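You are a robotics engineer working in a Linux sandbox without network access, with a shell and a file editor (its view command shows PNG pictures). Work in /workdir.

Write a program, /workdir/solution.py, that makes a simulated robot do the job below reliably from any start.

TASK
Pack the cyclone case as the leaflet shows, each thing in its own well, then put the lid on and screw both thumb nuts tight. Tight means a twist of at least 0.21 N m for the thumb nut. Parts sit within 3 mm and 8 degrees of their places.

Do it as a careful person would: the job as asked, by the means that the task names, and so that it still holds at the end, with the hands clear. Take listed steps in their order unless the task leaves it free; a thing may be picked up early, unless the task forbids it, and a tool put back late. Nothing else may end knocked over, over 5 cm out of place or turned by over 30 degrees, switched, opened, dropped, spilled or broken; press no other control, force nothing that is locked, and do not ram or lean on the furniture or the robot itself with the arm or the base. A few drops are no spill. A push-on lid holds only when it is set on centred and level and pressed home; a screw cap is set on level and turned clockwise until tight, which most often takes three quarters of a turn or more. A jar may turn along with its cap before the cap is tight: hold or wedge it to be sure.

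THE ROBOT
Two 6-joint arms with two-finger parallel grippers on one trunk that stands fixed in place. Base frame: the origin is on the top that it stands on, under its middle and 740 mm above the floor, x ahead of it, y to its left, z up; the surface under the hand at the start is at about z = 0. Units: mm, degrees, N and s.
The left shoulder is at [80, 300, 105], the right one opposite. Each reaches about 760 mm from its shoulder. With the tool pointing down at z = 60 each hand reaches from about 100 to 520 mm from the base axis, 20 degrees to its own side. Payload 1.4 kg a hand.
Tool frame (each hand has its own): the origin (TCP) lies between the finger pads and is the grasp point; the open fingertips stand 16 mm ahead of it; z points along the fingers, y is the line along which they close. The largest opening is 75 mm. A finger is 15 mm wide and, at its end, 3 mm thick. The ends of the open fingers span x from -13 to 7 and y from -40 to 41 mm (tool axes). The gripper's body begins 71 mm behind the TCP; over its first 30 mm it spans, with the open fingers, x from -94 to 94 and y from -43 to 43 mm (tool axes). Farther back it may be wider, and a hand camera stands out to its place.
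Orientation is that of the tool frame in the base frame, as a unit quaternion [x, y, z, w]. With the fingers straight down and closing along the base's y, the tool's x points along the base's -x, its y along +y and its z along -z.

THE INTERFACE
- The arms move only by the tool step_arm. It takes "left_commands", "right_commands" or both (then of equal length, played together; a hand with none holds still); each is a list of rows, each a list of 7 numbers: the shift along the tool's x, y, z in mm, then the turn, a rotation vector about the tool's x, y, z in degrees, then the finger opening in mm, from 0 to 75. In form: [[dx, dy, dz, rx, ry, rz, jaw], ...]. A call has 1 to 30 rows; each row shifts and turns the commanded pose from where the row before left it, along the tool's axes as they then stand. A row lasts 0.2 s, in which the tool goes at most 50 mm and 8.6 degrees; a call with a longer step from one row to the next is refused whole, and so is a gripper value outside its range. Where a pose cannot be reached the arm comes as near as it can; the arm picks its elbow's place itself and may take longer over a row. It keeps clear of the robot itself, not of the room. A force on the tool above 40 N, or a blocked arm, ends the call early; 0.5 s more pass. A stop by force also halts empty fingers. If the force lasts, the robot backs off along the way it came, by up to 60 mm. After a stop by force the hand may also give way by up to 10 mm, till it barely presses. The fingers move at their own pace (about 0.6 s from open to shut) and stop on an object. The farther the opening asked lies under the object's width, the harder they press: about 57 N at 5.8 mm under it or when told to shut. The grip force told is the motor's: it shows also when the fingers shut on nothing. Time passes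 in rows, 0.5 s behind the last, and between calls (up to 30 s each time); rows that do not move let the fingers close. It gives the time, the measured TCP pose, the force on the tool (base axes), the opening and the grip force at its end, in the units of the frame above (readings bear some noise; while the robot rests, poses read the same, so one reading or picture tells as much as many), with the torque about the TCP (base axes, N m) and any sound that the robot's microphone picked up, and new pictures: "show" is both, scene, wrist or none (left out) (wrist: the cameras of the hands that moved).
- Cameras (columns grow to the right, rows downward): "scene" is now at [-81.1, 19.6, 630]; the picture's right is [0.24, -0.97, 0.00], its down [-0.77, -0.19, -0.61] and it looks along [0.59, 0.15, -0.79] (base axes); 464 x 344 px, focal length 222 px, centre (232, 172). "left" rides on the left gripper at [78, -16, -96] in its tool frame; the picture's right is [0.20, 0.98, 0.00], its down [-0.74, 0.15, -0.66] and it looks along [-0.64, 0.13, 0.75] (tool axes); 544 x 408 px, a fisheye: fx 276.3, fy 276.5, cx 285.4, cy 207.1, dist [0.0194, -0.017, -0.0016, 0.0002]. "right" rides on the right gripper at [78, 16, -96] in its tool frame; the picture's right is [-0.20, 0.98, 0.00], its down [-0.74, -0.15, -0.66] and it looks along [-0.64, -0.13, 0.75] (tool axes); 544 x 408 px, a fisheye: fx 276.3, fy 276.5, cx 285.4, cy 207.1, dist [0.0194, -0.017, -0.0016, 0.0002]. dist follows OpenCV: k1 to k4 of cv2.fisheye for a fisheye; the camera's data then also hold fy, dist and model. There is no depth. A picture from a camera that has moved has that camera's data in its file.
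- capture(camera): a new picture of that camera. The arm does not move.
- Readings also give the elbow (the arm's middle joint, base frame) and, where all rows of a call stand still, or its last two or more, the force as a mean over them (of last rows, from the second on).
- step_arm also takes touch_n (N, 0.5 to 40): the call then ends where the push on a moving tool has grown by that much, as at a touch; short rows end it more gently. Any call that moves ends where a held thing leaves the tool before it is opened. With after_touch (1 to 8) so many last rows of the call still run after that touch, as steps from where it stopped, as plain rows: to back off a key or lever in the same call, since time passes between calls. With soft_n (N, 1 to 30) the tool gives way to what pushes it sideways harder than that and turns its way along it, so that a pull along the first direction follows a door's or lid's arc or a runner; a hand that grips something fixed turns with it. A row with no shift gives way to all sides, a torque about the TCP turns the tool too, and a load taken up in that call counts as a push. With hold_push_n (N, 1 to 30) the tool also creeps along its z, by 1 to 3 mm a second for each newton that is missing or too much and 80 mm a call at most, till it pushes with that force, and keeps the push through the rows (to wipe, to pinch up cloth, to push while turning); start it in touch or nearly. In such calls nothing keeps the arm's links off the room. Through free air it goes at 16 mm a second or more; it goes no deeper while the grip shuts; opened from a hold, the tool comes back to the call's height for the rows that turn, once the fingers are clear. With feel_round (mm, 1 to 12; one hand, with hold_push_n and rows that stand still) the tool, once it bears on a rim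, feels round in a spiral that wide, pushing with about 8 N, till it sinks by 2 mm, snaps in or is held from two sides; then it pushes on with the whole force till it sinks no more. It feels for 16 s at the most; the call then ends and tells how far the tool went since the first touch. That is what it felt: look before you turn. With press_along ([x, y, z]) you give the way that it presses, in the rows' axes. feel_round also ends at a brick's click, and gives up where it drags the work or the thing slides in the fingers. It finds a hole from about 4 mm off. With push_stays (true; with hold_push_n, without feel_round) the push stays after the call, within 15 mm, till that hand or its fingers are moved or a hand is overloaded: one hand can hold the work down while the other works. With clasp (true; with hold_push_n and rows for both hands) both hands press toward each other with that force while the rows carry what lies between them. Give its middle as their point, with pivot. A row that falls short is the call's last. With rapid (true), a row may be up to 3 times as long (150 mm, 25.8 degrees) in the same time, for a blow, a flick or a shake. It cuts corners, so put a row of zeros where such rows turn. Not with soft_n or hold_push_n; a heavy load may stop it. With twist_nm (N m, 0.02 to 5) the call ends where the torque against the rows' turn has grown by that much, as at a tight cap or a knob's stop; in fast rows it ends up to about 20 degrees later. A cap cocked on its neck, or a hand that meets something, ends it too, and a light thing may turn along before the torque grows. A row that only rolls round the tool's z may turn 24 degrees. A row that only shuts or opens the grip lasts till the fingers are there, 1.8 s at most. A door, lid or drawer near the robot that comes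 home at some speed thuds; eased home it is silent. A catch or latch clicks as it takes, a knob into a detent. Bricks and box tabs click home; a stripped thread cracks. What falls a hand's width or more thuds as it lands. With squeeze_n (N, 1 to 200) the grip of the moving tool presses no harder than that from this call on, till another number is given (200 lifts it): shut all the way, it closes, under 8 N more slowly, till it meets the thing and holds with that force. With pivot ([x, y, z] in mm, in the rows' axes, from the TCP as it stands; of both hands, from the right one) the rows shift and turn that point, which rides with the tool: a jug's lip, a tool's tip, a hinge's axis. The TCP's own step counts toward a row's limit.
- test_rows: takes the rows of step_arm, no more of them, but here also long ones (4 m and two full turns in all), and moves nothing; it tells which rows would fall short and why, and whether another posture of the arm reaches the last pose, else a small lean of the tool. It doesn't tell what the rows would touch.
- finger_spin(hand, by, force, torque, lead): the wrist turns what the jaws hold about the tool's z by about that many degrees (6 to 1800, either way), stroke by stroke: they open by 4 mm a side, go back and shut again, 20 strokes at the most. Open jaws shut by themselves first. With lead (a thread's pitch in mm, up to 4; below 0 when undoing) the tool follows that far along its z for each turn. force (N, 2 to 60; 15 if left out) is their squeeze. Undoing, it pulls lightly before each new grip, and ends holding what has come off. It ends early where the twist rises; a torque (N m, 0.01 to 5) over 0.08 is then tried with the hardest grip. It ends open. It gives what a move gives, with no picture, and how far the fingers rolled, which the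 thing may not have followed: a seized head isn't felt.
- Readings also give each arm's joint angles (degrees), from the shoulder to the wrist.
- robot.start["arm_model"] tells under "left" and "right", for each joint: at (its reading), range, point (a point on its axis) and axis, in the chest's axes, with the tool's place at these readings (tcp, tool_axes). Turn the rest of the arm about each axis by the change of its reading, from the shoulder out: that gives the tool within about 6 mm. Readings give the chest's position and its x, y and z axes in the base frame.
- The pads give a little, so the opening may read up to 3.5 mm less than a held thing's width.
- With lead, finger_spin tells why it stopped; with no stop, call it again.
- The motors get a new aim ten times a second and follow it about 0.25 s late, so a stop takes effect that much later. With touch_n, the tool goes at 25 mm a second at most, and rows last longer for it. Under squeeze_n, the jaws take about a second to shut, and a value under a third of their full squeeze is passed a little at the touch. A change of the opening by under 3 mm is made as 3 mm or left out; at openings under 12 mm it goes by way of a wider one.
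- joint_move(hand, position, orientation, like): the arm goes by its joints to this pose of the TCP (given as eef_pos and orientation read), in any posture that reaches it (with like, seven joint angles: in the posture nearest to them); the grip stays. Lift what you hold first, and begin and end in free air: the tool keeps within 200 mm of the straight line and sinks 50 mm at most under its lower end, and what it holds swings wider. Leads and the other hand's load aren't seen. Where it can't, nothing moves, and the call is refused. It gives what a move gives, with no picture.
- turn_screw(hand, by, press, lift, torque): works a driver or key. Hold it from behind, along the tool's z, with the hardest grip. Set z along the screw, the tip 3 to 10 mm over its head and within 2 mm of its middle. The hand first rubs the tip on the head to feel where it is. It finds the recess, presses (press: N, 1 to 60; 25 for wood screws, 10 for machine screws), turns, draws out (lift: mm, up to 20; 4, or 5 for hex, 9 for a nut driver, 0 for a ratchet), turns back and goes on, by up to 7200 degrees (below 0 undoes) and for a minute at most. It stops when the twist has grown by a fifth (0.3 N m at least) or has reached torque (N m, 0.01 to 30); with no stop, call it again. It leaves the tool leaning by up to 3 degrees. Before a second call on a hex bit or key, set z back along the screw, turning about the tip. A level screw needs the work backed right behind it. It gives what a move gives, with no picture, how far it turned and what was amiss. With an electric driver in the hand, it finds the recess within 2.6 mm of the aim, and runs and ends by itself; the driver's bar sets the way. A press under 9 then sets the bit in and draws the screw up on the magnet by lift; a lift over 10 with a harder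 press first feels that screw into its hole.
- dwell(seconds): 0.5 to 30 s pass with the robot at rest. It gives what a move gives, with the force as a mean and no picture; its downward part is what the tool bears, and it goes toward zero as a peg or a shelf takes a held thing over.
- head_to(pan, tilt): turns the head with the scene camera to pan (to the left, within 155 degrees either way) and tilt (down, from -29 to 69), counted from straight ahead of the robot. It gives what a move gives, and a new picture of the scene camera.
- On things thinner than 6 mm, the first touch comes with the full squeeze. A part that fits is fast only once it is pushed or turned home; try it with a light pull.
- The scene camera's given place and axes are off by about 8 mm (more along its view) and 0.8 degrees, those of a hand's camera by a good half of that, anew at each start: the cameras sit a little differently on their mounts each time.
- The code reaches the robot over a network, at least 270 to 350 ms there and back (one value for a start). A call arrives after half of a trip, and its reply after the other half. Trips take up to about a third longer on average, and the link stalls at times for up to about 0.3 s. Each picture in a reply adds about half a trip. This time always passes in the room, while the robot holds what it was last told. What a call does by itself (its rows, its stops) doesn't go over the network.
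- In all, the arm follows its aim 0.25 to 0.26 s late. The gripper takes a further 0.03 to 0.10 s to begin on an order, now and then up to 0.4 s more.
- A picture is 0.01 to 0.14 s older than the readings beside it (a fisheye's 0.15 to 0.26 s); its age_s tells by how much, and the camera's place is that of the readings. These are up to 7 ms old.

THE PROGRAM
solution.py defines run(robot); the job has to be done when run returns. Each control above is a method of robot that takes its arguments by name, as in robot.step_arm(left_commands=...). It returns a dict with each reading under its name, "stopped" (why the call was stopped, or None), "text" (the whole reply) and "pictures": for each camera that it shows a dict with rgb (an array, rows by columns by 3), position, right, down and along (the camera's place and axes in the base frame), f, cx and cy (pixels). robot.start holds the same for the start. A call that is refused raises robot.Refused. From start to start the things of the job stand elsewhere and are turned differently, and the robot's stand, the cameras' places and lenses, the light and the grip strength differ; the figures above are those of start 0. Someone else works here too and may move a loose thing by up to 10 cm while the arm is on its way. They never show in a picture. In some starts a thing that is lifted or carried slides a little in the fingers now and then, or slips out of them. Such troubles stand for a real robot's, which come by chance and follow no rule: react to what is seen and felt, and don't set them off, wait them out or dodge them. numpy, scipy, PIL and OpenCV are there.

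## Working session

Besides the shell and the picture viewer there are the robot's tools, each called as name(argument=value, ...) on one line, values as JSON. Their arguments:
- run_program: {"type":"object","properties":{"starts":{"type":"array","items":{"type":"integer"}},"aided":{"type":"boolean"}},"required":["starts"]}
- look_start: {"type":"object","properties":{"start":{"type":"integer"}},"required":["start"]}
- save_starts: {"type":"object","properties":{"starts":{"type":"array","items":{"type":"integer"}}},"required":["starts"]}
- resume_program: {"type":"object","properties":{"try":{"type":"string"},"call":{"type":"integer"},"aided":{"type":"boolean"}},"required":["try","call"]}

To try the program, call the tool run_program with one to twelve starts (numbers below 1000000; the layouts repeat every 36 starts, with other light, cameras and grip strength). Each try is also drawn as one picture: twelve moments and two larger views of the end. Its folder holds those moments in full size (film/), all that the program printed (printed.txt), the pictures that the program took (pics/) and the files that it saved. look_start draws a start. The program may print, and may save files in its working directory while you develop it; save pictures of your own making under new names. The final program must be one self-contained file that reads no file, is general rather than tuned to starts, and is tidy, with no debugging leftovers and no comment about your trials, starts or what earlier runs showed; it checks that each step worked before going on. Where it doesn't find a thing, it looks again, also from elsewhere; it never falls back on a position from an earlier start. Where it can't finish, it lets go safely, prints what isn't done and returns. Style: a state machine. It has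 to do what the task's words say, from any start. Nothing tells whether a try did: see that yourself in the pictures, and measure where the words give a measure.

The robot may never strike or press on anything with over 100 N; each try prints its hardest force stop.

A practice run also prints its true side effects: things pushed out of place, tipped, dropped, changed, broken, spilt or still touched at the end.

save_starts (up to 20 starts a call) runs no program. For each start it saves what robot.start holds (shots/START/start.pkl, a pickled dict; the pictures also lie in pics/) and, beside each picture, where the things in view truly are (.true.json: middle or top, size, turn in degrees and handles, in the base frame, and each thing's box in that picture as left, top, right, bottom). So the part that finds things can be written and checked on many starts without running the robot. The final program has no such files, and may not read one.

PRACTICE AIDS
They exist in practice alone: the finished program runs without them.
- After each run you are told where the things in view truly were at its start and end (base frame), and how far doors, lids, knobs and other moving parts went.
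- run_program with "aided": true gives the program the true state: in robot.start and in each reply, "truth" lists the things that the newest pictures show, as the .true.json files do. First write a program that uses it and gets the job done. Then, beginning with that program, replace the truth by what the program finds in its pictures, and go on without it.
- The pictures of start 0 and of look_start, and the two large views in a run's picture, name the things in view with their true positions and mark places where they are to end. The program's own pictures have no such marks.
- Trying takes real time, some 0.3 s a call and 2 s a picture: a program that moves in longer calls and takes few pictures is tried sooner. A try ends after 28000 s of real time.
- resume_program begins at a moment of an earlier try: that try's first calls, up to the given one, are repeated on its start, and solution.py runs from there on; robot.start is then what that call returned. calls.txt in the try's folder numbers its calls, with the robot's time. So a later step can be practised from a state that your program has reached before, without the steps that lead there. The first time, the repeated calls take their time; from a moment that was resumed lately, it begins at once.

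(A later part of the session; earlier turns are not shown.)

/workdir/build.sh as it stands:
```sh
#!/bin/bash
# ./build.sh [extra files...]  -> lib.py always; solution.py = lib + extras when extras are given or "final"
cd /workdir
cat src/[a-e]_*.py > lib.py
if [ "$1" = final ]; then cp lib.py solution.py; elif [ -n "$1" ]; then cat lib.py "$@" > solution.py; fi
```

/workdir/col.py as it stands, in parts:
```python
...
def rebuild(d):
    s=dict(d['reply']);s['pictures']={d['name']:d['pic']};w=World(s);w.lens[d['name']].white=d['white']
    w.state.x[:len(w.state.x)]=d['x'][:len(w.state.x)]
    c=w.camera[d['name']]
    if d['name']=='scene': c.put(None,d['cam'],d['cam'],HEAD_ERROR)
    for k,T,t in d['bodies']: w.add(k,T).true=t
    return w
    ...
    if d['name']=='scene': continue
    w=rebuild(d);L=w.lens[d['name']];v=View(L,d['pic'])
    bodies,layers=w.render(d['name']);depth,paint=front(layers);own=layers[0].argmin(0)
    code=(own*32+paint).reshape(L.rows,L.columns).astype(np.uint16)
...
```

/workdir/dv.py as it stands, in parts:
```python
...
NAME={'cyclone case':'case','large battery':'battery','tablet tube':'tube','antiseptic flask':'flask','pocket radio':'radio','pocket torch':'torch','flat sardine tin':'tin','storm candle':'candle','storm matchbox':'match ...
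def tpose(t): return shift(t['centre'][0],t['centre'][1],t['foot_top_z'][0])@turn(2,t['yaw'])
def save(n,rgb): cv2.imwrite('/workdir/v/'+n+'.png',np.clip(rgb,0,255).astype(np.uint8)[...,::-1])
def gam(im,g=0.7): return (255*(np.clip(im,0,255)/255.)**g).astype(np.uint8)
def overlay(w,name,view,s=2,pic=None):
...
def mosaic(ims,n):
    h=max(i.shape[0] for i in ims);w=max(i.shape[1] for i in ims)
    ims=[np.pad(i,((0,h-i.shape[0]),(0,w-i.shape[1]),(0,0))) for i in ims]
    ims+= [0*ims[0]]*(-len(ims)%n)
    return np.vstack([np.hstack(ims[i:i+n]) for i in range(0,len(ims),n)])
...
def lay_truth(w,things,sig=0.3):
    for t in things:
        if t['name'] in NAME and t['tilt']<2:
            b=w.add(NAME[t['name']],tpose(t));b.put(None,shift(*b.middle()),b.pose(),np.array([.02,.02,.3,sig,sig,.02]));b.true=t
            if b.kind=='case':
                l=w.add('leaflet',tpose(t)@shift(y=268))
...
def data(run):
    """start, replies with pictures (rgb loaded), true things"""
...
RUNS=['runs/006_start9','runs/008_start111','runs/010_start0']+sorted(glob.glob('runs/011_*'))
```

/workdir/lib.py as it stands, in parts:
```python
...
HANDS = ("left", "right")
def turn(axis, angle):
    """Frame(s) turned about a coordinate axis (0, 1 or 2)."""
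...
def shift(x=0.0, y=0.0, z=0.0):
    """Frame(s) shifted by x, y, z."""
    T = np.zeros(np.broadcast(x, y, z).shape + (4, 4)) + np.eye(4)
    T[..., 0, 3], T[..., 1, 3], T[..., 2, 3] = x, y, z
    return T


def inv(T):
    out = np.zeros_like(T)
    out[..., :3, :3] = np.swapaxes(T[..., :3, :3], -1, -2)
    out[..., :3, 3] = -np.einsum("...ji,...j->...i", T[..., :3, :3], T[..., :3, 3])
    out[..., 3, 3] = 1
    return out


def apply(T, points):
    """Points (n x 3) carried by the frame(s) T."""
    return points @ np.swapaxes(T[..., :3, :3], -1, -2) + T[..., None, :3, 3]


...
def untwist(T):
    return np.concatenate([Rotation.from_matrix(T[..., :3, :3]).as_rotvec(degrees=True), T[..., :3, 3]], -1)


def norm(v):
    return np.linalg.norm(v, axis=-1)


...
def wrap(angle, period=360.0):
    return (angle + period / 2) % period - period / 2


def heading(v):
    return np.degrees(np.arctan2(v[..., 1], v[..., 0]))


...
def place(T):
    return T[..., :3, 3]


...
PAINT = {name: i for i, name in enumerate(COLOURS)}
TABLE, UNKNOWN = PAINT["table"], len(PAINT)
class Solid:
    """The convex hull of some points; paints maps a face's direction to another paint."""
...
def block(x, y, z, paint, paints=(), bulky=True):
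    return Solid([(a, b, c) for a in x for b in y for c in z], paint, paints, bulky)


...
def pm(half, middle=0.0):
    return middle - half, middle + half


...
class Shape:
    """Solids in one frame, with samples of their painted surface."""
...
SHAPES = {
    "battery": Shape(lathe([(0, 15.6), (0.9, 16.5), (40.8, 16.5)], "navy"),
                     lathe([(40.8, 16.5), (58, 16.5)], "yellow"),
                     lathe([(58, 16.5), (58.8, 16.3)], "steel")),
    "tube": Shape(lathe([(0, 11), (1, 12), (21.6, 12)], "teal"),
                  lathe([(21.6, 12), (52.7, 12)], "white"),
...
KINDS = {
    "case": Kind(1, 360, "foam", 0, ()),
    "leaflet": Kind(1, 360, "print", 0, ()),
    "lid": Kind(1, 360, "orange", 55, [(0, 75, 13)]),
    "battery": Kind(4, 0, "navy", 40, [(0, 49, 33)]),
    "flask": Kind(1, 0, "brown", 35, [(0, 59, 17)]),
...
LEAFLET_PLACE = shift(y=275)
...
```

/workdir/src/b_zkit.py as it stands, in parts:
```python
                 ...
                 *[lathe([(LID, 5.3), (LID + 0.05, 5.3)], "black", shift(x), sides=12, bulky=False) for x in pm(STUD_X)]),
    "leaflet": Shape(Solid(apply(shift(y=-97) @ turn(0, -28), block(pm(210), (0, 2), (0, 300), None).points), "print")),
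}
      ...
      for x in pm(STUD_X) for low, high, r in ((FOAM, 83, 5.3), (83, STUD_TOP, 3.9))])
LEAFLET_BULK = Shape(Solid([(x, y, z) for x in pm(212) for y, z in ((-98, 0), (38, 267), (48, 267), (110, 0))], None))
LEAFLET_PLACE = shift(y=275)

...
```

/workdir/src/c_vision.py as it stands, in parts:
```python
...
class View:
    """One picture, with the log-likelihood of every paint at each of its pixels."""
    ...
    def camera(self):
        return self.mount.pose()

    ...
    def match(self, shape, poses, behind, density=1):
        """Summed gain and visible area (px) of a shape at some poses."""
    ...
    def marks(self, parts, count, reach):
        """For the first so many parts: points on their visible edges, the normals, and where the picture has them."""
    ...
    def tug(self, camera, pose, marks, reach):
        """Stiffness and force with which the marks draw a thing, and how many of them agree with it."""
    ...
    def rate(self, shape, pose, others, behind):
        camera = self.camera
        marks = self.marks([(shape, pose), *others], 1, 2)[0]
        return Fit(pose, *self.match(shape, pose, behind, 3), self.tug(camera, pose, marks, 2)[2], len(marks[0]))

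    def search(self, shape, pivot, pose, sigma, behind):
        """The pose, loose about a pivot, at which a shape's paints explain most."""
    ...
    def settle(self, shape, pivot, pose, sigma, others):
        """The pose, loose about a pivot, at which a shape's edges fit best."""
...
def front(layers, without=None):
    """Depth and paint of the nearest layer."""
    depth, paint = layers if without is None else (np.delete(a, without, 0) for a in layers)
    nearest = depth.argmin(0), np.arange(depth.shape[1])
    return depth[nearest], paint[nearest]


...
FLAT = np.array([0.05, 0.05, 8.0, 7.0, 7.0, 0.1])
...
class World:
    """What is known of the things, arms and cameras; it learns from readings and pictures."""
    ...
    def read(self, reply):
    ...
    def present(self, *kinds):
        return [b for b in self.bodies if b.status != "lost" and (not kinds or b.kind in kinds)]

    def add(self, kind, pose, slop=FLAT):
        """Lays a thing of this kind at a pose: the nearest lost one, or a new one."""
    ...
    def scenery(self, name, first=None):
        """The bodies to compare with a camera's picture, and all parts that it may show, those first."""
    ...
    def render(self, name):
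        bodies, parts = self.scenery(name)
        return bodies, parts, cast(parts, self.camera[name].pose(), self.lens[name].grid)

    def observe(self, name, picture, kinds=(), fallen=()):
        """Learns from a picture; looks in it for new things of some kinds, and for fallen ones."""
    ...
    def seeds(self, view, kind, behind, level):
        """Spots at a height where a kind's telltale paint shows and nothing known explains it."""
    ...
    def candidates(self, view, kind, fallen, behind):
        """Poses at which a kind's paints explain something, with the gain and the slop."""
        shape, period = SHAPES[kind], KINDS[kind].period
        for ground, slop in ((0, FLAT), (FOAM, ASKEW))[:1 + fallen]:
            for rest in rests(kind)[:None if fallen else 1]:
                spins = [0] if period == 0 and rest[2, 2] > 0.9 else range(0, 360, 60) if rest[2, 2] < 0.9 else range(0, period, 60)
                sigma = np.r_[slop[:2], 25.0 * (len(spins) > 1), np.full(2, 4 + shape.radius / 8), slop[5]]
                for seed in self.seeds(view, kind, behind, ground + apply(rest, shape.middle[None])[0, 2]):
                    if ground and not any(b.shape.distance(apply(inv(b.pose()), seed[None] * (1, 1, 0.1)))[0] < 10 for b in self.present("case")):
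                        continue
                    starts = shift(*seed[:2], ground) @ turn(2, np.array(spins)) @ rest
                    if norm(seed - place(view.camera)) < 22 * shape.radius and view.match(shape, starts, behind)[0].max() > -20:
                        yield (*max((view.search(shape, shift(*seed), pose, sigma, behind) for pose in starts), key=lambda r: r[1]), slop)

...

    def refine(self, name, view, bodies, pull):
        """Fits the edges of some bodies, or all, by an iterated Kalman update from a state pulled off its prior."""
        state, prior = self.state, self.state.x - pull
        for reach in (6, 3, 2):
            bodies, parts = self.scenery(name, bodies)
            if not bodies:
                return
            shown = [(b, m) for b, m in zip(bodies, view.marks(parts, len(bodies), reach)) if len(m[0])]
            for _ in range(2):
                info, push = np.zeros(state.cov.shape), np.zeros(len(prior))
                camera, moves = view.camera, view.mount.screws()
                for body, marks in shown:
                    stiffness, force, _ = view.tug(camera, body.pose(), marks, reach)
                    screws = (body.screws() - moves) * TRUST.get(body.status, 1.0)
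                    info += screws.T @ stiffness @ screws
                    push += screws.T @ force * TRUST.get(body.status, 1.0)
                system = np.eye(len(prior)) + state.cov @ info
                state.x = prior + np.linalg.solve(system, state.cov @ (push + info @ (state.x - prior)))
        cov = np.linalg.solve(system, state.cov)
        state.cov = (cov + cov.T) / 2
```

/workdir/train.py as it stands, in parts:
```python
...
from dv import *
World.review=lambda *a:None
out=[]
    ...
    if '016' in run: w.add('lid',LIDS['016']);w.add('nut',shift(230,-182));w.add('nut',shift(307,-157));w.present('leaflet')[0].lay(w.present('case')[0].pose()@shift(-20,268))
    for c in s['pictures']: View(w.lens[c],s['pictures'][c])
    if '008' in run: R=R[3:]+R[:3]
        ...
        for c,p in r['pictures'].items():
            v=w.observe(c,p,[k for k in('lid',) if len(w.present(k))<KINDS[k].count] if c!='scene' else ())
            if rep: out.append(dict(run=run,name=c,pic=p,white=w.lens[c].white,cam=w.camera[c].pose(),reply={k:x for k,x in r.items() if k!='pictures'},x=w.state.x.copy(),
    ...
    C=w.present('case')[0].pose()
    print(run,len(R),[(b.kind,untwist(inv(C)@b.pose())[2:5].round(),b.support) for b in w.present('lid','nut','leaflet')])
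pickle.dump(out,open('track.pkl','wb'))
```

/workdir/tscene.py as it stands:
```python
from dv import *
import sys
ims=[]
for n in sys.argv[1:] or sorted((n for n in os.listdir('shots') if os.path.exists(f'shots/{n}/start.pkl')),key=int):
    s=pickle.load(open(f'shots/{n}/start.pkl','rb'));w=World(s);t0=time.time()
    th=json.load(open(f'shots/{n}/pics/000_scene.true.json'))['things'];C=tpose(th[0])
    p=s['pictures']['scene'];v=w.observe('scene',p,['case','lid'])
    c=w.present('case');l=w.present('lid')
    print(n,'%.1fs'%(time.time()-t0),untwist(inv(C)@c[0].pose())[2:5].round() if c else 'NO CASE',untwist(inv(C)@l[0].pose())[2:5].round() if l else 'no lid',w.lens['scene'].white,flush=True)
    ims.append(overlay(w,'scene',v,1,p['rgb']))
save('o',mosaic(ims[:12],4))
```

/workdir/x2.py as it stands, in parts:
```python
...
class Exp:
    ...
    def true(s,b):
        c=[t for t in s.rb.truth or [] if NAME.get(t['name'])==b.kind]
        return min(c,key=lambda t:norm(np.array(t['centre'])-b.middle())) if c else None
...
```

```bash
cd /workdir && cat > t.py <<'E'
from dv import *
ims=[]
for n in (3,4,12,9):
    s=pickle.load(open(f'shots/{n}/start.pkl','rb'));w=World(s)
    p=s['pictures']['scene'];v=w.observe('scene',p);_,parts,layers=w.render('scene');behind=front(layers)
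    L=v.lens
    for kind in('case','lid'):
        sd=w.seeds(v,kind,behind,45);print(n,kind,sd)
        for s_ in sd:
            st=shift(*s_[:2])@turn(2,np.arange(0,360,60));print('  ',v.match(SHAPES[kind],st,behind)[0].round())
        for pose,gain,slop in w.candidates(v,kind,False,behind):
            pose=v.settle(SHAPES[kind],shift(*place(pose)),pose,slop,parts);print('    ',untwist(pose).round(),np.round(v.rate(SHAPES[kind],pose,parts,behind)[1:]))
    im=gam(p['rgb']).copy();m=cv2.resize((behind[1]!=TABLE).reshape(L.rows,L.columns).astype(np.uint8),None,fx=3,fy=3,interpolation=0)[:344,:464]>0
    im[m]=im[m]*.6+(0,0,100)
    ims+=[im,np.dstack([np.clip(v.like[PAINT[k]].reshape(344,464)*40+100,0,255) for k in('orange','foam','print')])]
save('o',mosaic(ims,4))
E
python t.py
```

```text
3 case [array([355, -85,  45]), array([   5, -225,   45]), array([ 5, -5, 45]), array([  5, 215,  45])]
   [-2476.  -366.  -301. -2237.  -325.  -318.]
   [-15995. -17061. -15743. -16505. -17136. -15231.]
   [-16896. -18948. -18977. -16938. -18488. -19388.]
   [-18059. -16909. -18289. -18771. -16963. -18329.]
3 lid [array([275, 225,  45]), array([ 575, -195,   45]), array([255, -85,  45])]
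   [-5285. -4762. -3435. -3547. -3291. -2743.]
   [-6071. -4829. -3853. -5184. -5338. -5000.]
   [-15370. -15027. -14797. -15477. -14527. -14735.]
4 case [array([   5, -225,   45]), array([365, 225,  45]), array([  5, 235,  45]), array([ 5,  5, 45])]
   [-10430. -10847.  -9865. -10515. -11036.  -9701.]
   [-1379.  -457.  -145. -1604.  -234.    72.]
   [-12093. -11002. -12223. -12478. -11254. -12404.]
   [-11449. -12384. -13322. -11824. -12287. -13272.]
4 lid [array([595, 155,  45]), array([105, 635,  45]), array([335, 535,  45])]
   [-4219. -3662. -3782. -3302. -4218. -4201.]
   [-3242. -3357. -3061. -3221. -3015. -3387.]
   [-3177. -3245. -3376. -3406. -3307. -3381.]
12 case [array([   5, -225,   45]), array([395,  95,  45]), array([  5, 225,  45]), array([ 5, -5, 45])]
   [ -9877. -10763.  -9657. -10138. -10851.  -9780.]
   [-1027.  -459. -1471.  -922.  -997. -1402.]
   [-11884. -10788. -12808. -12315. -10737. -12111.]
   [-12136. -14151. -14218. -12850. -13381. -14335.]
12 lid [array([ 495, -125,   45])]
   [-5683. -6364. -5375. -5067. -6046. -6169.]
9 case [array([   5, -235,   45]), array([345,   5,  45]), array([  5, 235,  45]), array([  5, -15,  45])]
   [-12116. -13876. -12600. -13300. -14032. -12274.]
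   [-1786.   446.   495. -1550.   179.   383.]
   [-13513. -12981. -15276. -15139. -13030. -14996.]
   [-15558. -16075. -17527. -15227. -16251. -17015.]
     [  0.  -0. -90. 345.  16.   0.] [8317. 3779.  160.  188.]
9 lid [array([275, 285,  45]), array([ 565, -115,   45]), array([235,   5,  45])]
   [-4077. -3956. -3451. -4268. -4663. -2828.]
   [-5416. -5281. -4978. -4847. -5850. -5651.]
   [-14322. -13569. -12878. -14040. -13027. -13106.]
```

View /workdir/v/o.png

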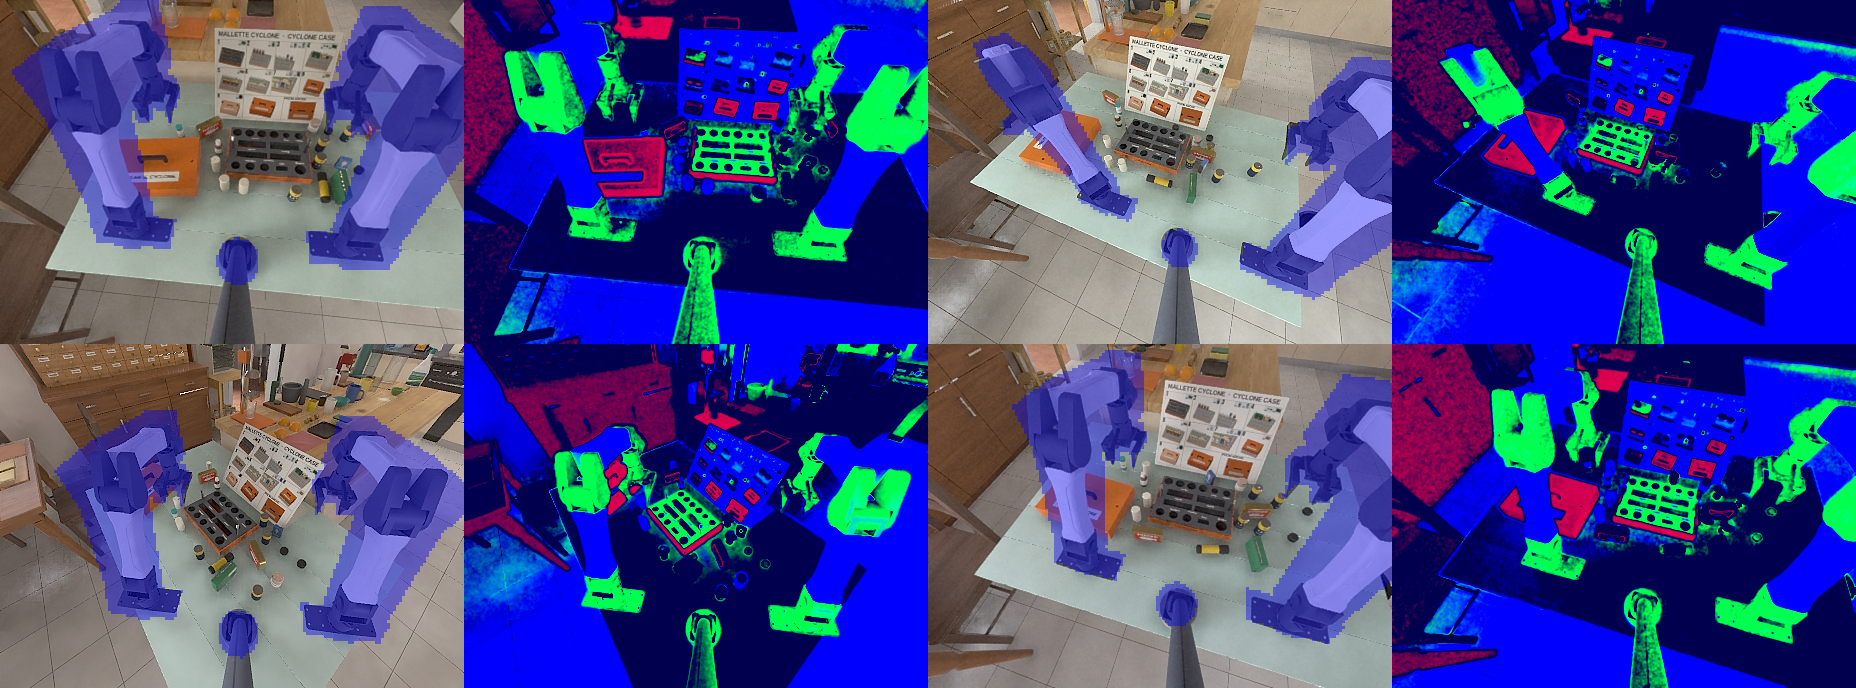

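```bash
cd /workdir && python - <<'E'
p='/workdir/src/c_vision.py';s=open(p).read()
s=s.replace("np.full(2, 4 + shape.radius / 8), slop[5]]","np.full(2, shape.radius / 4), slop[5]]")
s=s.replace('''                    if norm(seed - place(view.camera)) < 22 * shape.radius and view.match(shape, starts, behind)[0].max() > -20:
''','''                    gain, area = view.match(shape, starts, behind)
                    if np.any((gain > -1.5 * area) & (area > 150)):
''')
s=s.replace('''    def refine(self, name, view, bodies, pull):''','''    def find_leaflet(self, name, view):
        """Looks for the leaflet, which stands behind the case."""
        _, parts, layers = self.render(name)
        shape, pose = SHAPES["leaflet"], self.present("case")[0].pose() @ LEAFLET_PLACE
        slop = np.array([0.05, 0.05, 2.0, 20.0, 20.0, 0.1])
        for _ in range(2):
            pose = view.settle(shape, pose, view.search(shape, pose, pose, slop, front(layers))[0], slop, parts)
            slop = slop / 2
        self.add("leaflet", pose)

    def refine(self, name, view, bodies, pull):''')
open(p,'w').write(s)
p='/workdir/tscene.py';s=open(p).read()
s=s.replace("    c=w.present('case');","    w.find_leaflet('scene',v);print(untwist(inv(C)@w.present('leaflet')[0].pose())[2:5].round(),end=' ')\n    c=w.present('case');").replace(",w.lens['scene'].white","").replace('ims[:12]','[i[:220,100:400] for i in ims[::2]]').replace(',4))',',6))')
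open(p,'w').write(s)
E
./build.sh; python tscene.py
```

```text
[  1.  -6. 263.] 0 0.4s [  1.  -5. -12.] no lid
[  1. -26. 283.] 2 0.4s [ 0.  3. -2.] no lid
[ -1.  -6. 288.] 3 0.7s [-0. -3. 11.] [   7. -375.  -80.]
[  2. -45. 286.] 4 0.4s [  0. -20.   9.] no lid
[ -0. -12. 260.] 5 0.4s [  0.  -7. -10.] no lid
[  0.  -9. 282.] 6 0.4s [ -0. -11.  -1.] no lid
[  3. -13. 270.] 7 0.4s [-1. -2.  0.] no lid
[  0.  -4. 271.] 8 0.4s [-0.  4. -6.] no lid
[  0.  13. 275.] 9 0.8s [ 0.  5. -8.] no lid
[  1.  -8. 270.] 10 0.4s [  0.  -6. -11.] no lid
[  1. -21. 273.] 11 0.4s [ 0. -9. -6.] no lid
[  1.  -2. 287.] 12 0.4s [-1. -3. 10.] no lid
[  1. -45. 284.] 13 0.4s [-0.  5. -1.] no lid
[  1.   3. 285.] 14 0.4s [-0.  8.  4.] no lid
[  1.  -8. 295.] 15 0.4s [ 0.  3. 13.] no lid
[  2. -27. 284.] 16 0.4s [  1. -24.   5.] no lid
[  2. -31. 269.] 17 0.4s [  0. -21. -14.] no lid
[ -0.  -4. 277.] 18 0.4s [-0. -7.  4.] no lid
[  1. -21. 291.] 19 0.4s [-0. -8.  9.] no lid
[  2.  46. 240.] 20 0.4s [ 1. -3. -1.] no lid
[ -0.  12. 289.] 21 0.8s [-0. -4. 17.] [  65. -406. -121.]
[  0.  -3. 282.] 22 0.4s [-0. -4.  5.] no lid
[  1. -26. 278.] 24 0.4s [  0. -10.  -0.] no lid
[  0.  -0. 274.] 25 0.4s [-0. -2. -1.] no lid
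[  2.  -2. 277.] 26 0.4s [ 0. -2.  2.] no lid
[  1.  -1. 273.] 27 0.4s [-0.  4. -4.] no lid
[ -1.  55. 285.] 28 0.4s [-1. -6.  3.] no lid
[  0.  -1. 269.] 29 0.4s [ 0. -9. -9.] no lid
[ -0.  32. 289.] 30 0.7s [ 0. -3.  8.] no lid
[  0. -13. 273.] 31 0.4s [ -0. -15.  -4.] no lid
[  0.   0. 276.] 32 0.7s [0. 1. 2.] [   3. -345.  -74.]
[ -0.   5. 284.] 33 0.4s [-0. -1. -1.] no lid
[  3. -18. 281.] 34 0.4s [ 1. -0.  0.] no lid
[  1. -24. 293.] 35 0.4s [ -0. -10.   7.] no lid
```

View /workdir/v/o.png

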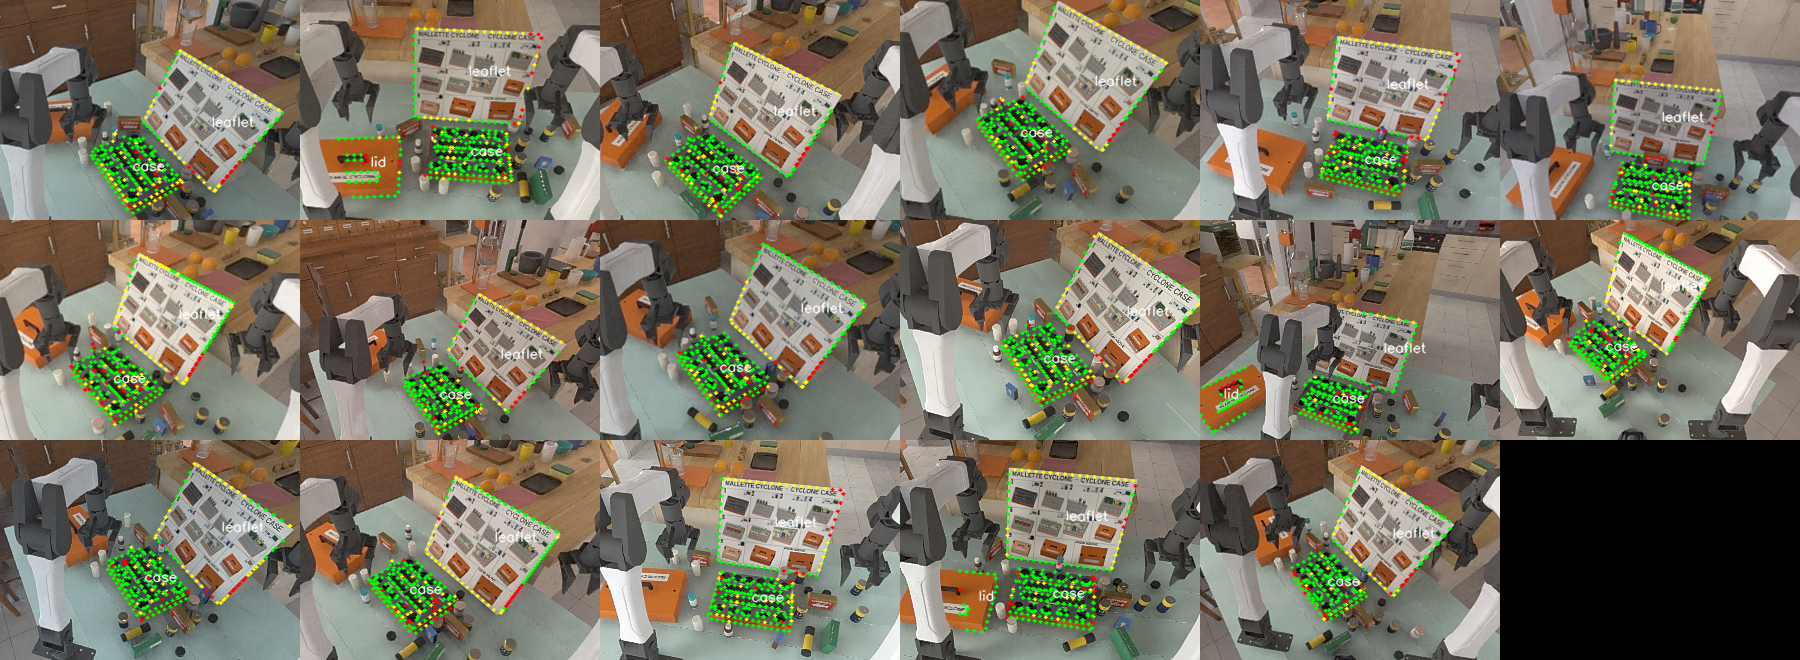

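```bash
cd /workdir && cat > t.py <<'E'
from dv import *
from scipy.optimize import minimize
D=[]
for n in (0,2,3,4,7,9,11,13,20,21,28,30):
    s=pickle.load(open(f'shots/{n}/start.pkl','rb'));w=World(s)
    th=json.load(open(f'shots/{n}/pics/000_scene.true.json'))['things'];lay_truth(w,th);w.present('leaflet')[0].status='lost'
    v=w.observe('scene',s['pictures']['scene']);parts=w.scenery('scene')[1];w.find_leaflet('scene',v);D.append((v,parts,w.present('leaflet')[0].pose(),w.present('case')[0].pose()))
def f(x,show=False):
    sh=Shape(Solid(apply(shift(y=-97)@turn(0,-x[2]),block(pm(x[0]),(0,2),(x[3],x[1]),None).points),'print'));t=0
    for v,parts,T,C in D:
        T=v.settle(sh,T,T,FLAT,parts);m=v.marks([(sh,T),*parts],1,2)[0];t+=v.tug(v.camera,T,m,2)[2]/len(m[0])
        if show: print(untwist(inv(C)@T)[2:5].round(1),end='')
    return -t/len(D)
x0=np.array([206,295,28,0.]);r=minimize(f,x0,method='Nelder-Mead',options=dict(initial_simplex=x0+np.vstack([np.zeros(4),np.diag([5,8,-3,4])]),maxfev=90));print(r.x,r.fun,f([210,300,28,0]));f(r.x,True)
E
python t.py
cat > tdet.py <<'E'
"""Detection from scratch on logged surveys."""
from dv import *
import sys
SMALL=[k for k in KINDS if k not in('case','leaflet')]
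for run in sys.argv[1:] or RUNS+['runs/016_start2']:
    s,R,th=data(run);w=World(s);t0=time.time()
    v=w.observe('scene',s['pictures']['scene'],['case']);w.find_leaflet('scene',v);ims=[];first={}
    for c in HANDS: View(w.lens[c],s['pictures'][c],None)
    n=0
    for r in R[:14]:
        w.read(r)
        for c,p in r['pictures'].items():
            if c=='scene': continue
            v=w.observe(c,p,SMALL);n+=1;ims.append(overlay(w,c,v,1,p['rgb']))
            for b in w.present(): first.setdefault(b,n)
    C=[tpose(t) for t in th if t['name']=='cyclone case'][0]@inv(w.present('case')[0].pose());out=[];left=[t for t in th if t['name'] in NAME]
    for b in w.present():
        if b.kind=='leaflet': continue
        T=C@b.pose();c=[t for t in left if NAME[t['name']]==b.kind and norm(place(T)-place(tpose(t)))<15]
        if c:
            left.remove(c[0]);e=norm(place(T)-place(tpose(c[0])));y=abs(wrap(heading(T[:3,0])-c[0]['yaw'],KINDS[b.kind].period or 1e-9))
            if e>1.8 or y>2: out.append('%s off %.1f/%.0f'%(b.kind,e,y))
        else: out.append('%s@%s#%d'%(b.kind,place(T)[:2].round(),first[b]))
    print(run[5:],n,'%.1fs/pic'%((time.time()-t0)/n),out,'MISSING',[NAME[t['name']] for t in left],'dropped',[b.kind for b in w.bodies if b.status=='lost'],flush=True)
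    save('det_'+run[5:],mosaic(ims[:12],4))
E
python tdet.py
```

```text
[211.85 305.28  29.93   1.87] -0.8923249460480266 -0.7563133102271221
[  0.1  -2.5 269.1][ -0.5 -26.1 273.9][ -0.2   0.  269.6][  0.5 -22.5 270.3][  2.7 -17.1 266. ][ -0.4  10.4 276.9][  0.2  -8.2 276.3][  0.6 -53.2 276.8][ -0.1  49.2 229.9][  0.4  13.6 265.4][ -0.5  52.7 273.6][ -0.3  36.4 274.1]006_start9 14 0.6s/pic ['nut@[ 444. -388.]#1', 'nut@[ 316. -324.]#2', 'lid@[261. 395.]#9'] MISSING ['battery', 'battery', 'tube'] dropped []
008_start111 10 0.7s/pic ['nut@[ 310. -386.]#2', 'nut@[ 478. -309.]#4', 'lid@[259. 291.]#8', 'tin@[801. 755.]#9'] MISSING ['battery', 'tube', 'tin', 'bandage'] dropped []
010_start0 14 0.5s/pic ['candle@[911.  65.]#1', 'lid@[571. 477.]#3', 'nut@[ 323. -113.]#8', 'nut@[ 254. -277.]#10'] MISSING [] dropped []
011_start11 13 0.4s/pic ['candle off 4.6/0', 'nut@[ 494. -131.]#1', 'candle off 4.7/0', 'lid@[308. 396.]#5', 'nut@[ 467. -244.]#6', 'candle@[ 117. -591.]#13'] MISSING ['battery', 'flask', 'candle'] dropped ['flask']
011_start15 14 0.4s/pic ['lid@[570. 504.]#3', 'nut@[ 172. -104.]#7', 'nut@[ 346. -138.]#7'] MISSING ['battery', 'battery', 'battery', 'tube'] dropped []
011_start20 14 0.4s/pic ['radio off 2.6/1', 'candle off 2.0/0', 'tin off 2.1/1', 'nut@[365. -59.]#1', 'candle off 2.2/0', 'tube off 2.3/0', 'lid@[582. 504.]#3', 'bandage off 2.1/0', 'tin off 2.8/0', 'nut@[ 143. -141.]#9', 'battery off 3.1/0', 'nut@[ 312. -126.]#10', 'battery off 2.0/0', 'matchbox off 1.9/1'] MISSING ['battery', 'candle'] dropped []
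011_start30 13 0.4s/pic ['candle@[525. -67.]#1', 'candle off 6.6/0', 'lid@[293. 417.]#6', 'nut@[ 434. -182.]#7', 'nut@[ 432. -249.]#8'] MISSING ['battery', 'battery', 'tube'] dropped []
011_start4 14 0.5s/pic ['nut@[486. 165.]#1', 'nut@[483.   1.]#1', 'lid@[223. 585.]#2'] MISSING ['battery', 'battery', 'battery', 'battery', 'flask'] dropped []
011_start6 14 0.5s/pic ['lid@[543. 479.]#4', 'nut@[282. -97.]#8', 'nut@[ 242. -202.]#10'] MISSING ['battery', 'battery', 'battery', 'battery', 'tube', 'flask', 'bandage'] dropped ['bandage']
016_start2 8 0.5s/pic ['nut@[ 226. -183.]#1', 'nut@[ 305. -158.]#2', 'tin@[245. -59.]#4', 'lid@[587. 457.]#6', 'nut@[471. 806.]#7'] MISSING ['battery', 'battery', 'tube', 'flask', 'radio', 'tin', 'matchbox'] dropped []
```

```bash
cd /workdir && sed -i 's/turn(0, -28), block(pm(210), (0, 2), (0, 300), None)/turn(0, -30), block(pm(212), (0, 2), (2, 305), None)/; s/LEAFLET_PLACE = shift(y=275)/LEAFLET_PLACE = shift(y=270)/; s/for y, z in ((-98, 0), (38, 267), (48, 267), (110, 0))/for y, z in ((-98, 0), (55, 267), (62, 267), (110, 0))/' src/b_zkit.py && ./build.sh && cat > t.py <<'E'
from dv import *
import col
F={}
for d in col.D[::2]:
    if d['name']=='scene': continue
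    w=col.rebuild(d);v=View(w.lens[d['name']],d['pic'],w.camera[d['name']]);B,P,layers=w.render(d['name'])
    for k,b in enumerate(B):
        if b.status!='loose': continue
        whole=np.isfinite(layers[0][k]).sum()*9
        if whole<200: continue
        f=v.rate(b.shape,b.pose(),P[:k]+P[k+1:],front(layers,k))
        if f.area>.6*whole: F.setdefault(b.kind,[]).append((f.gain/f.area,f.support/max(f.marks,1),f.marks,f.area))
for k,a in F.items():
    a=np.array(a);print('%-9s %3d'%(k,len(a)),*[np.percentile(a[:,i],[5,25,50,90]).round(2 if i<2 else 0) for i in range(4)])
E
python t.py
```

```text
case       63 [1.93 2.17 2.25 2.44] [0.67 0.8  0.86 0.92] [ 54. 204. 419. 632.] [ 4600. 16409. 30927. 46627.]
battery   137 [0.96 1.49 1.76 2.36] [0.66 0.74 0.8  0.88] [32. 66. 75. 89.] [ 612.  889. 1216. 3032.]
radio      43 [1.97 2.67 2.78 3.  ] [0.67 0.74 0.8  0.93] [ 12.  29.  49. 114.] [1007. 2048. 2547. 8461.]
torch      47 [0.24 1.56 2.05 2.64] [0.37 0.64 0.79 0.87] [ 6. 28. 49. 74.] [ 281. 1166. 1569. 4346.]
tin        67 [0.61 1.47 2.1  3.07] [0.6  0.71 0.79 0.92] [ 22.  40.  60. 119.] [ 835. 1939. 2793. 7290.]
candle     88 [2.05 2.78 3.36 3.87] [0.51 0.65 0.76 0.85] [13. 25. 30. 38.] [ 399.  757.  914. 2080.]
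matchbox   44 [0.37 1.15 1.61 2.78] [0.51 0.66 0.74 0.87] [27. 32. 36. 45.] [ 536.  732. 1104. 2709.]
bandage    35 [1.97 2.56 3.04 3.61] [0.41 0.57 0.64 0.83] [32. 44. 60. 79.] [ 621.  871. 1087. 3915.]
tube       27 [-0.29  0.5   1.01  1.99] [0.44 0.54 0.64 0.75] [11. 42. 50. 59.] [ 214.  473.  604. 1609.]
flask      31 [0.06 1.25 1.86 2.24] [0.43 0.58 0.66 0.85] [16. 52. 63. 72.] [ 287.  566.  760. 2133.]
lid        15 [0.3  2.06 2.22 2.37] [0.54 0.83 0.86 0.97] [ 14.  22.  47. 234.] [ 2034.  5075. 10496. 46249.]
nut         4 [2.53 2.95 3.23 3.47] [0.55 0.67 0.74 0.81] [34. 40. 44. 48.] [1228. 1416. 1733. 2179.]
```

```bash
cd /workdir && sed -i "s/v=View(L,d\['pic'\])/v=View(L,d['pic'],w.camera[d['name']])/; s/bodies,layers=w.render/bodies,_,layers=w.render/" col.py && sed -i "s/View(w.lens\[c\],s\['pictures'\]\[c\])/View(w.lens[c],s['pictures'][c],None)/; s/World.review=lambda \*a:None/World.review=lambda *a:[]/; s/,b.support) for/) for/" train.py && python - <<'E'
p='/workdir/train.py';s=open(p).read()
s=s.replace("    for c in s['pictures']: View","    if '016' not in run: w.present('leaflet')[0].status='lost';w.find_leaflet('scene',w.observe('scene',s['pictures']['scene']))\n    for c in s['pictures']: View").replace("for k in('lid',)","for k in('lid','nut')")
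open(p,'w').write(s)
E
python train.py | cut -c1-220; cp src/b_colours.py old/b_colours1.py; python col.py; ./build.sh; python t.py
```

```text
runs/006_start9 28 [('leaflet', array([ -0.,  10., 279.])), ('nut', array([ 85., 408.,  94.])), ('nut', array([ 90., 344., -34.])), ('lid', array([  -4., -375.,  -89.]))]
runs/008_start111 11 [('leaflet', array([  0.,   3., 272.])), ('nut', array([100., 229., 129.])), ('nut', array([ 91., 307., -39.])), ('lid', array([   7., -371.,  -91.]))]
runs/010_start0 16 [('leaflet', array([ -0.,  -0., 268.])), ('lid', array([-113., -371., -134.])), ('nut', array([ 136., -164.,   -4.])), ('nut', array([137., 221., 108.])), ('nut', array([141., 386., 175.]))]
runs/011_start11 14 [('leaflet', array([  0.,  -9., 277.])), ('nut', array([ 92., 151., 144.])), ('lid', array([  82., -377.,  -39.])), ('nut', array([ 96., 264., 116.]))]
runs/011_start15 17 [('leaflet', array([ -1.,  -7., 276.])), ('lid', array([ -74., -389., -154.])), ('nut', array([130., 322.,  -5.])), ('nut', array([133., 224., 143.]))]
runs/011_start20 16 [('leaflet', array([ -0.,  53., 229.])), ('lid', array([  16., -391., -191.])), ('nut', array([142., 373., -32.])), ('nut', array([118., 242.,  74.]))]
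runs/011_start30 14 [('leaflet', array([ -0.,  37., 274.])), ('lid', array([-174., -396.,  -54.])), ('nut', array([ 81., 202.,  84.])), ('nut', array([ 90., 269.,  81.]))]
runs/011_start4 16 [('leaflet', array([  1., -22., 270.])), ('nut', array([ 92.,  56., 136.])), ('nut', array([ 85., 219., 133.])), ('lid', array([ -86., -365., -127.]))]
runs/011_start6 16 [('leaflet', array([  0.,  -0., 277.])), ('lid', array([-112., -353., -155.])), ('nut', array([133., 239.,  68.])), ('nut', array([124., 342., 113.]))]
runs/016_start2 8 [('leaflet', array([ -0., -23., 273.])), ('lid', array([-166., -417., -107.])), ('nut', array([135., 288.,  90.])), ('nut', array([135., 216., 127.]))]
table    ground    11840 [-0.22  0.03 -0.01] [0.29 0.05 0.03] 0.02
foam     case      11066 [-0.71  0.12  0.08] [0.15 0.03 0.02] 0.05
well     case      10212 [-1.78  0.32 -0.04] [0.33 0.3  0.15] 0.02
orange   case       7437 [-0.92  0.78 -0.56] [0.28 0.1  0.19] 0.02
orange   lid        5213 [-0.63  0.87 -0.82] [0.19 0.05 0.16] 0.03
steel    case       3198 [-0.71  0.17  0.02] [0.34 0.05 0.05] 0.02
steel    battery   11603 [-0.34  0.2   0.  ] [0.25 0.04 0.04] 0.02
steel    torch       234 [-0.37  0.05 -0.03] [0.15 0.03 0.03] 0.02
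steel    radio        20 [-0.22  0.2  -0.01] [0.14 0.02 0.02] 0.02
black    torch      4873 [-1.25  0.15  0.03] [0.22 0.07 0.05] 0.04
black    nut        5843 [-1.29  0.13  0.02] [0.22 0.07 0.04] 0.02
black    flask       147 [-1.59 -0.01 -0.32] [0.22 0.16 0.09] 0.02
black    lid        1456 [-1.23  0.22  0.02] [0.12 0.12 0.07] 0.07
yellow   battery    3816 [-0.46  0.33 -1.29] [0.24 0.03 0.13] 0.05
yellow   torch      5026 [-0.41  0.38 -1.28] [0.22 0.04 0.14] 0.05
navy     battery    9420 [-1.37  0.01  0.27] [0.37 0.1  0.13] 0.02
white    flask      1502 [0.11 0.16 0.01] [0.28 0.05 0.03] 0.02
white    bandage     819 [-0.16  0.16  0.02] [0.29 0.03 0.03] 0.02
white    tube        852 [0.04 0.16 0.  ] [0.25 0.07 0.03] 0.02
white    lid        1800 [ 0.25  0.16 -0.03] [0.25 0.03 0.02] 0.02
wax      candle    11074 [ 0.07  0.19 -0.06] [0.3  0.04 0.03] 0.02
wax      radio        68 [ 0.    0.14 -0.1 ] [0.12 0.02 0.02] 0.02
green    radio      7008 [-0.76 -0.46 -0.27] [0.24 0.11 0.04] 0.02
gold     tin       10503 [-0.52  0.32 -0.45] [0.25 0.08 0.06] 0.03
red      tin        5444 [-0.61  0.71 -0.06] [0.39 0.36 0.07] 0.02
teal     tube       1461 [-0.53 -0.87  0.07] [0.21 0.13 0.03] 0.06
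brown    matchbox    745 [-1.31  0.47 -0.17] [0.31 0.06 0.07] 0.02
brown    flask       916 [-1.02  0.56 -0.24] [0.22 0.1  0.13] 0.02
pink     bandage    4409 [-0.1   0.33 -0.07] [0.18 0.03 0.02] 0.03
blue     matchbox   4951 [-0.5  -0.33  0.53] [0.16 0.06 0.04] 0.31
finger   finger    23680 [-0.88  0.14  0.02] [0.23 0.05 0.04] 0.04
print    leaflet    9365 [0.24 0.16 0.01] [0.27 0.03 0.03] 0.40
case       63 [1.67 2.16 2.29 2.44] [0.68 0.79 0.85 0.92] [ 54. 205. 429. 641.] [ 4710. 16427. 31036. 46573.]
battery   136 [1.16 1.57 1.81 2.37] [0.71 0.77 0.82 0.91] [32. 65. 76. 88.] [ 667.  884. 1217. 3025.]
radio      43 [1.89 2.47 2.67 3.03] [0.74 0.78 0.85 0.95] [ 13.  30.  50. 113.] [1034. 2034. 2549. 8423.]
torch      46 [0.31 1.6  2.06 2.68] [0.45 0.64 0.76 0.89] [ 6. 28. 49. 72.] [ 291. 1166. 1587. 4345.]
tin        67 [0.57 1.43 2.09 3.12] [0.61 0.73 0.8  0.92] [ 21.  40.  63. 119.] [ 832. 1930. 2741. 7214.]
candle     89 [1.82 2.81 3.4  3.84] [0.54 0.7  0.8  0.91] [13. 24. 29. 38.] [ 401.  739.  896. 2055.]
matchbox   44 [0.51 1.25 1.68 2.82] [0.6  0.67 0.8  0.89] [21. 32. 35. 44.] [ 539.  729. 1110. 2696.]
bandage    34 [1.97 2.42 2.91 3.59] [0.39 0.56 0.66 0.88] [30. 46. 60. 79.] [ 707.  888. 1168. 3891.]
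nut        60 [0.65 1.45 2.31 3.31] [0.51 0.59 0.65 0.82] [16. 21. 28. 45.] [ 227.  378.  561. 1488.]
tube       26 [0.18 0.85 1.28 2.43] [0.51 0.69 0.76 0.85] [17. 43. 50. 58.] [ 324.  479.  602. 1531.]
flask      31 [-0.09  0.9   1.78  2.03] [0.46 0.69 0.76 0.84] [18. 50. 62. 72.] [ 296.  565.  756. 2119.]
lid        22 [1.88 2.12 2.45 2.75] [0.75 0.84 0.91 0.96] [ 17.  30.  55. 245.] [ 2861.  7141. 12069. 58113.]
leaflet    31 [1.35 1.92 2.18 2.68] [0.28 0.62 0.84 0.97] [20. 37. 45. 76.] [ 2039. 13211. 19762. 49073.]
```

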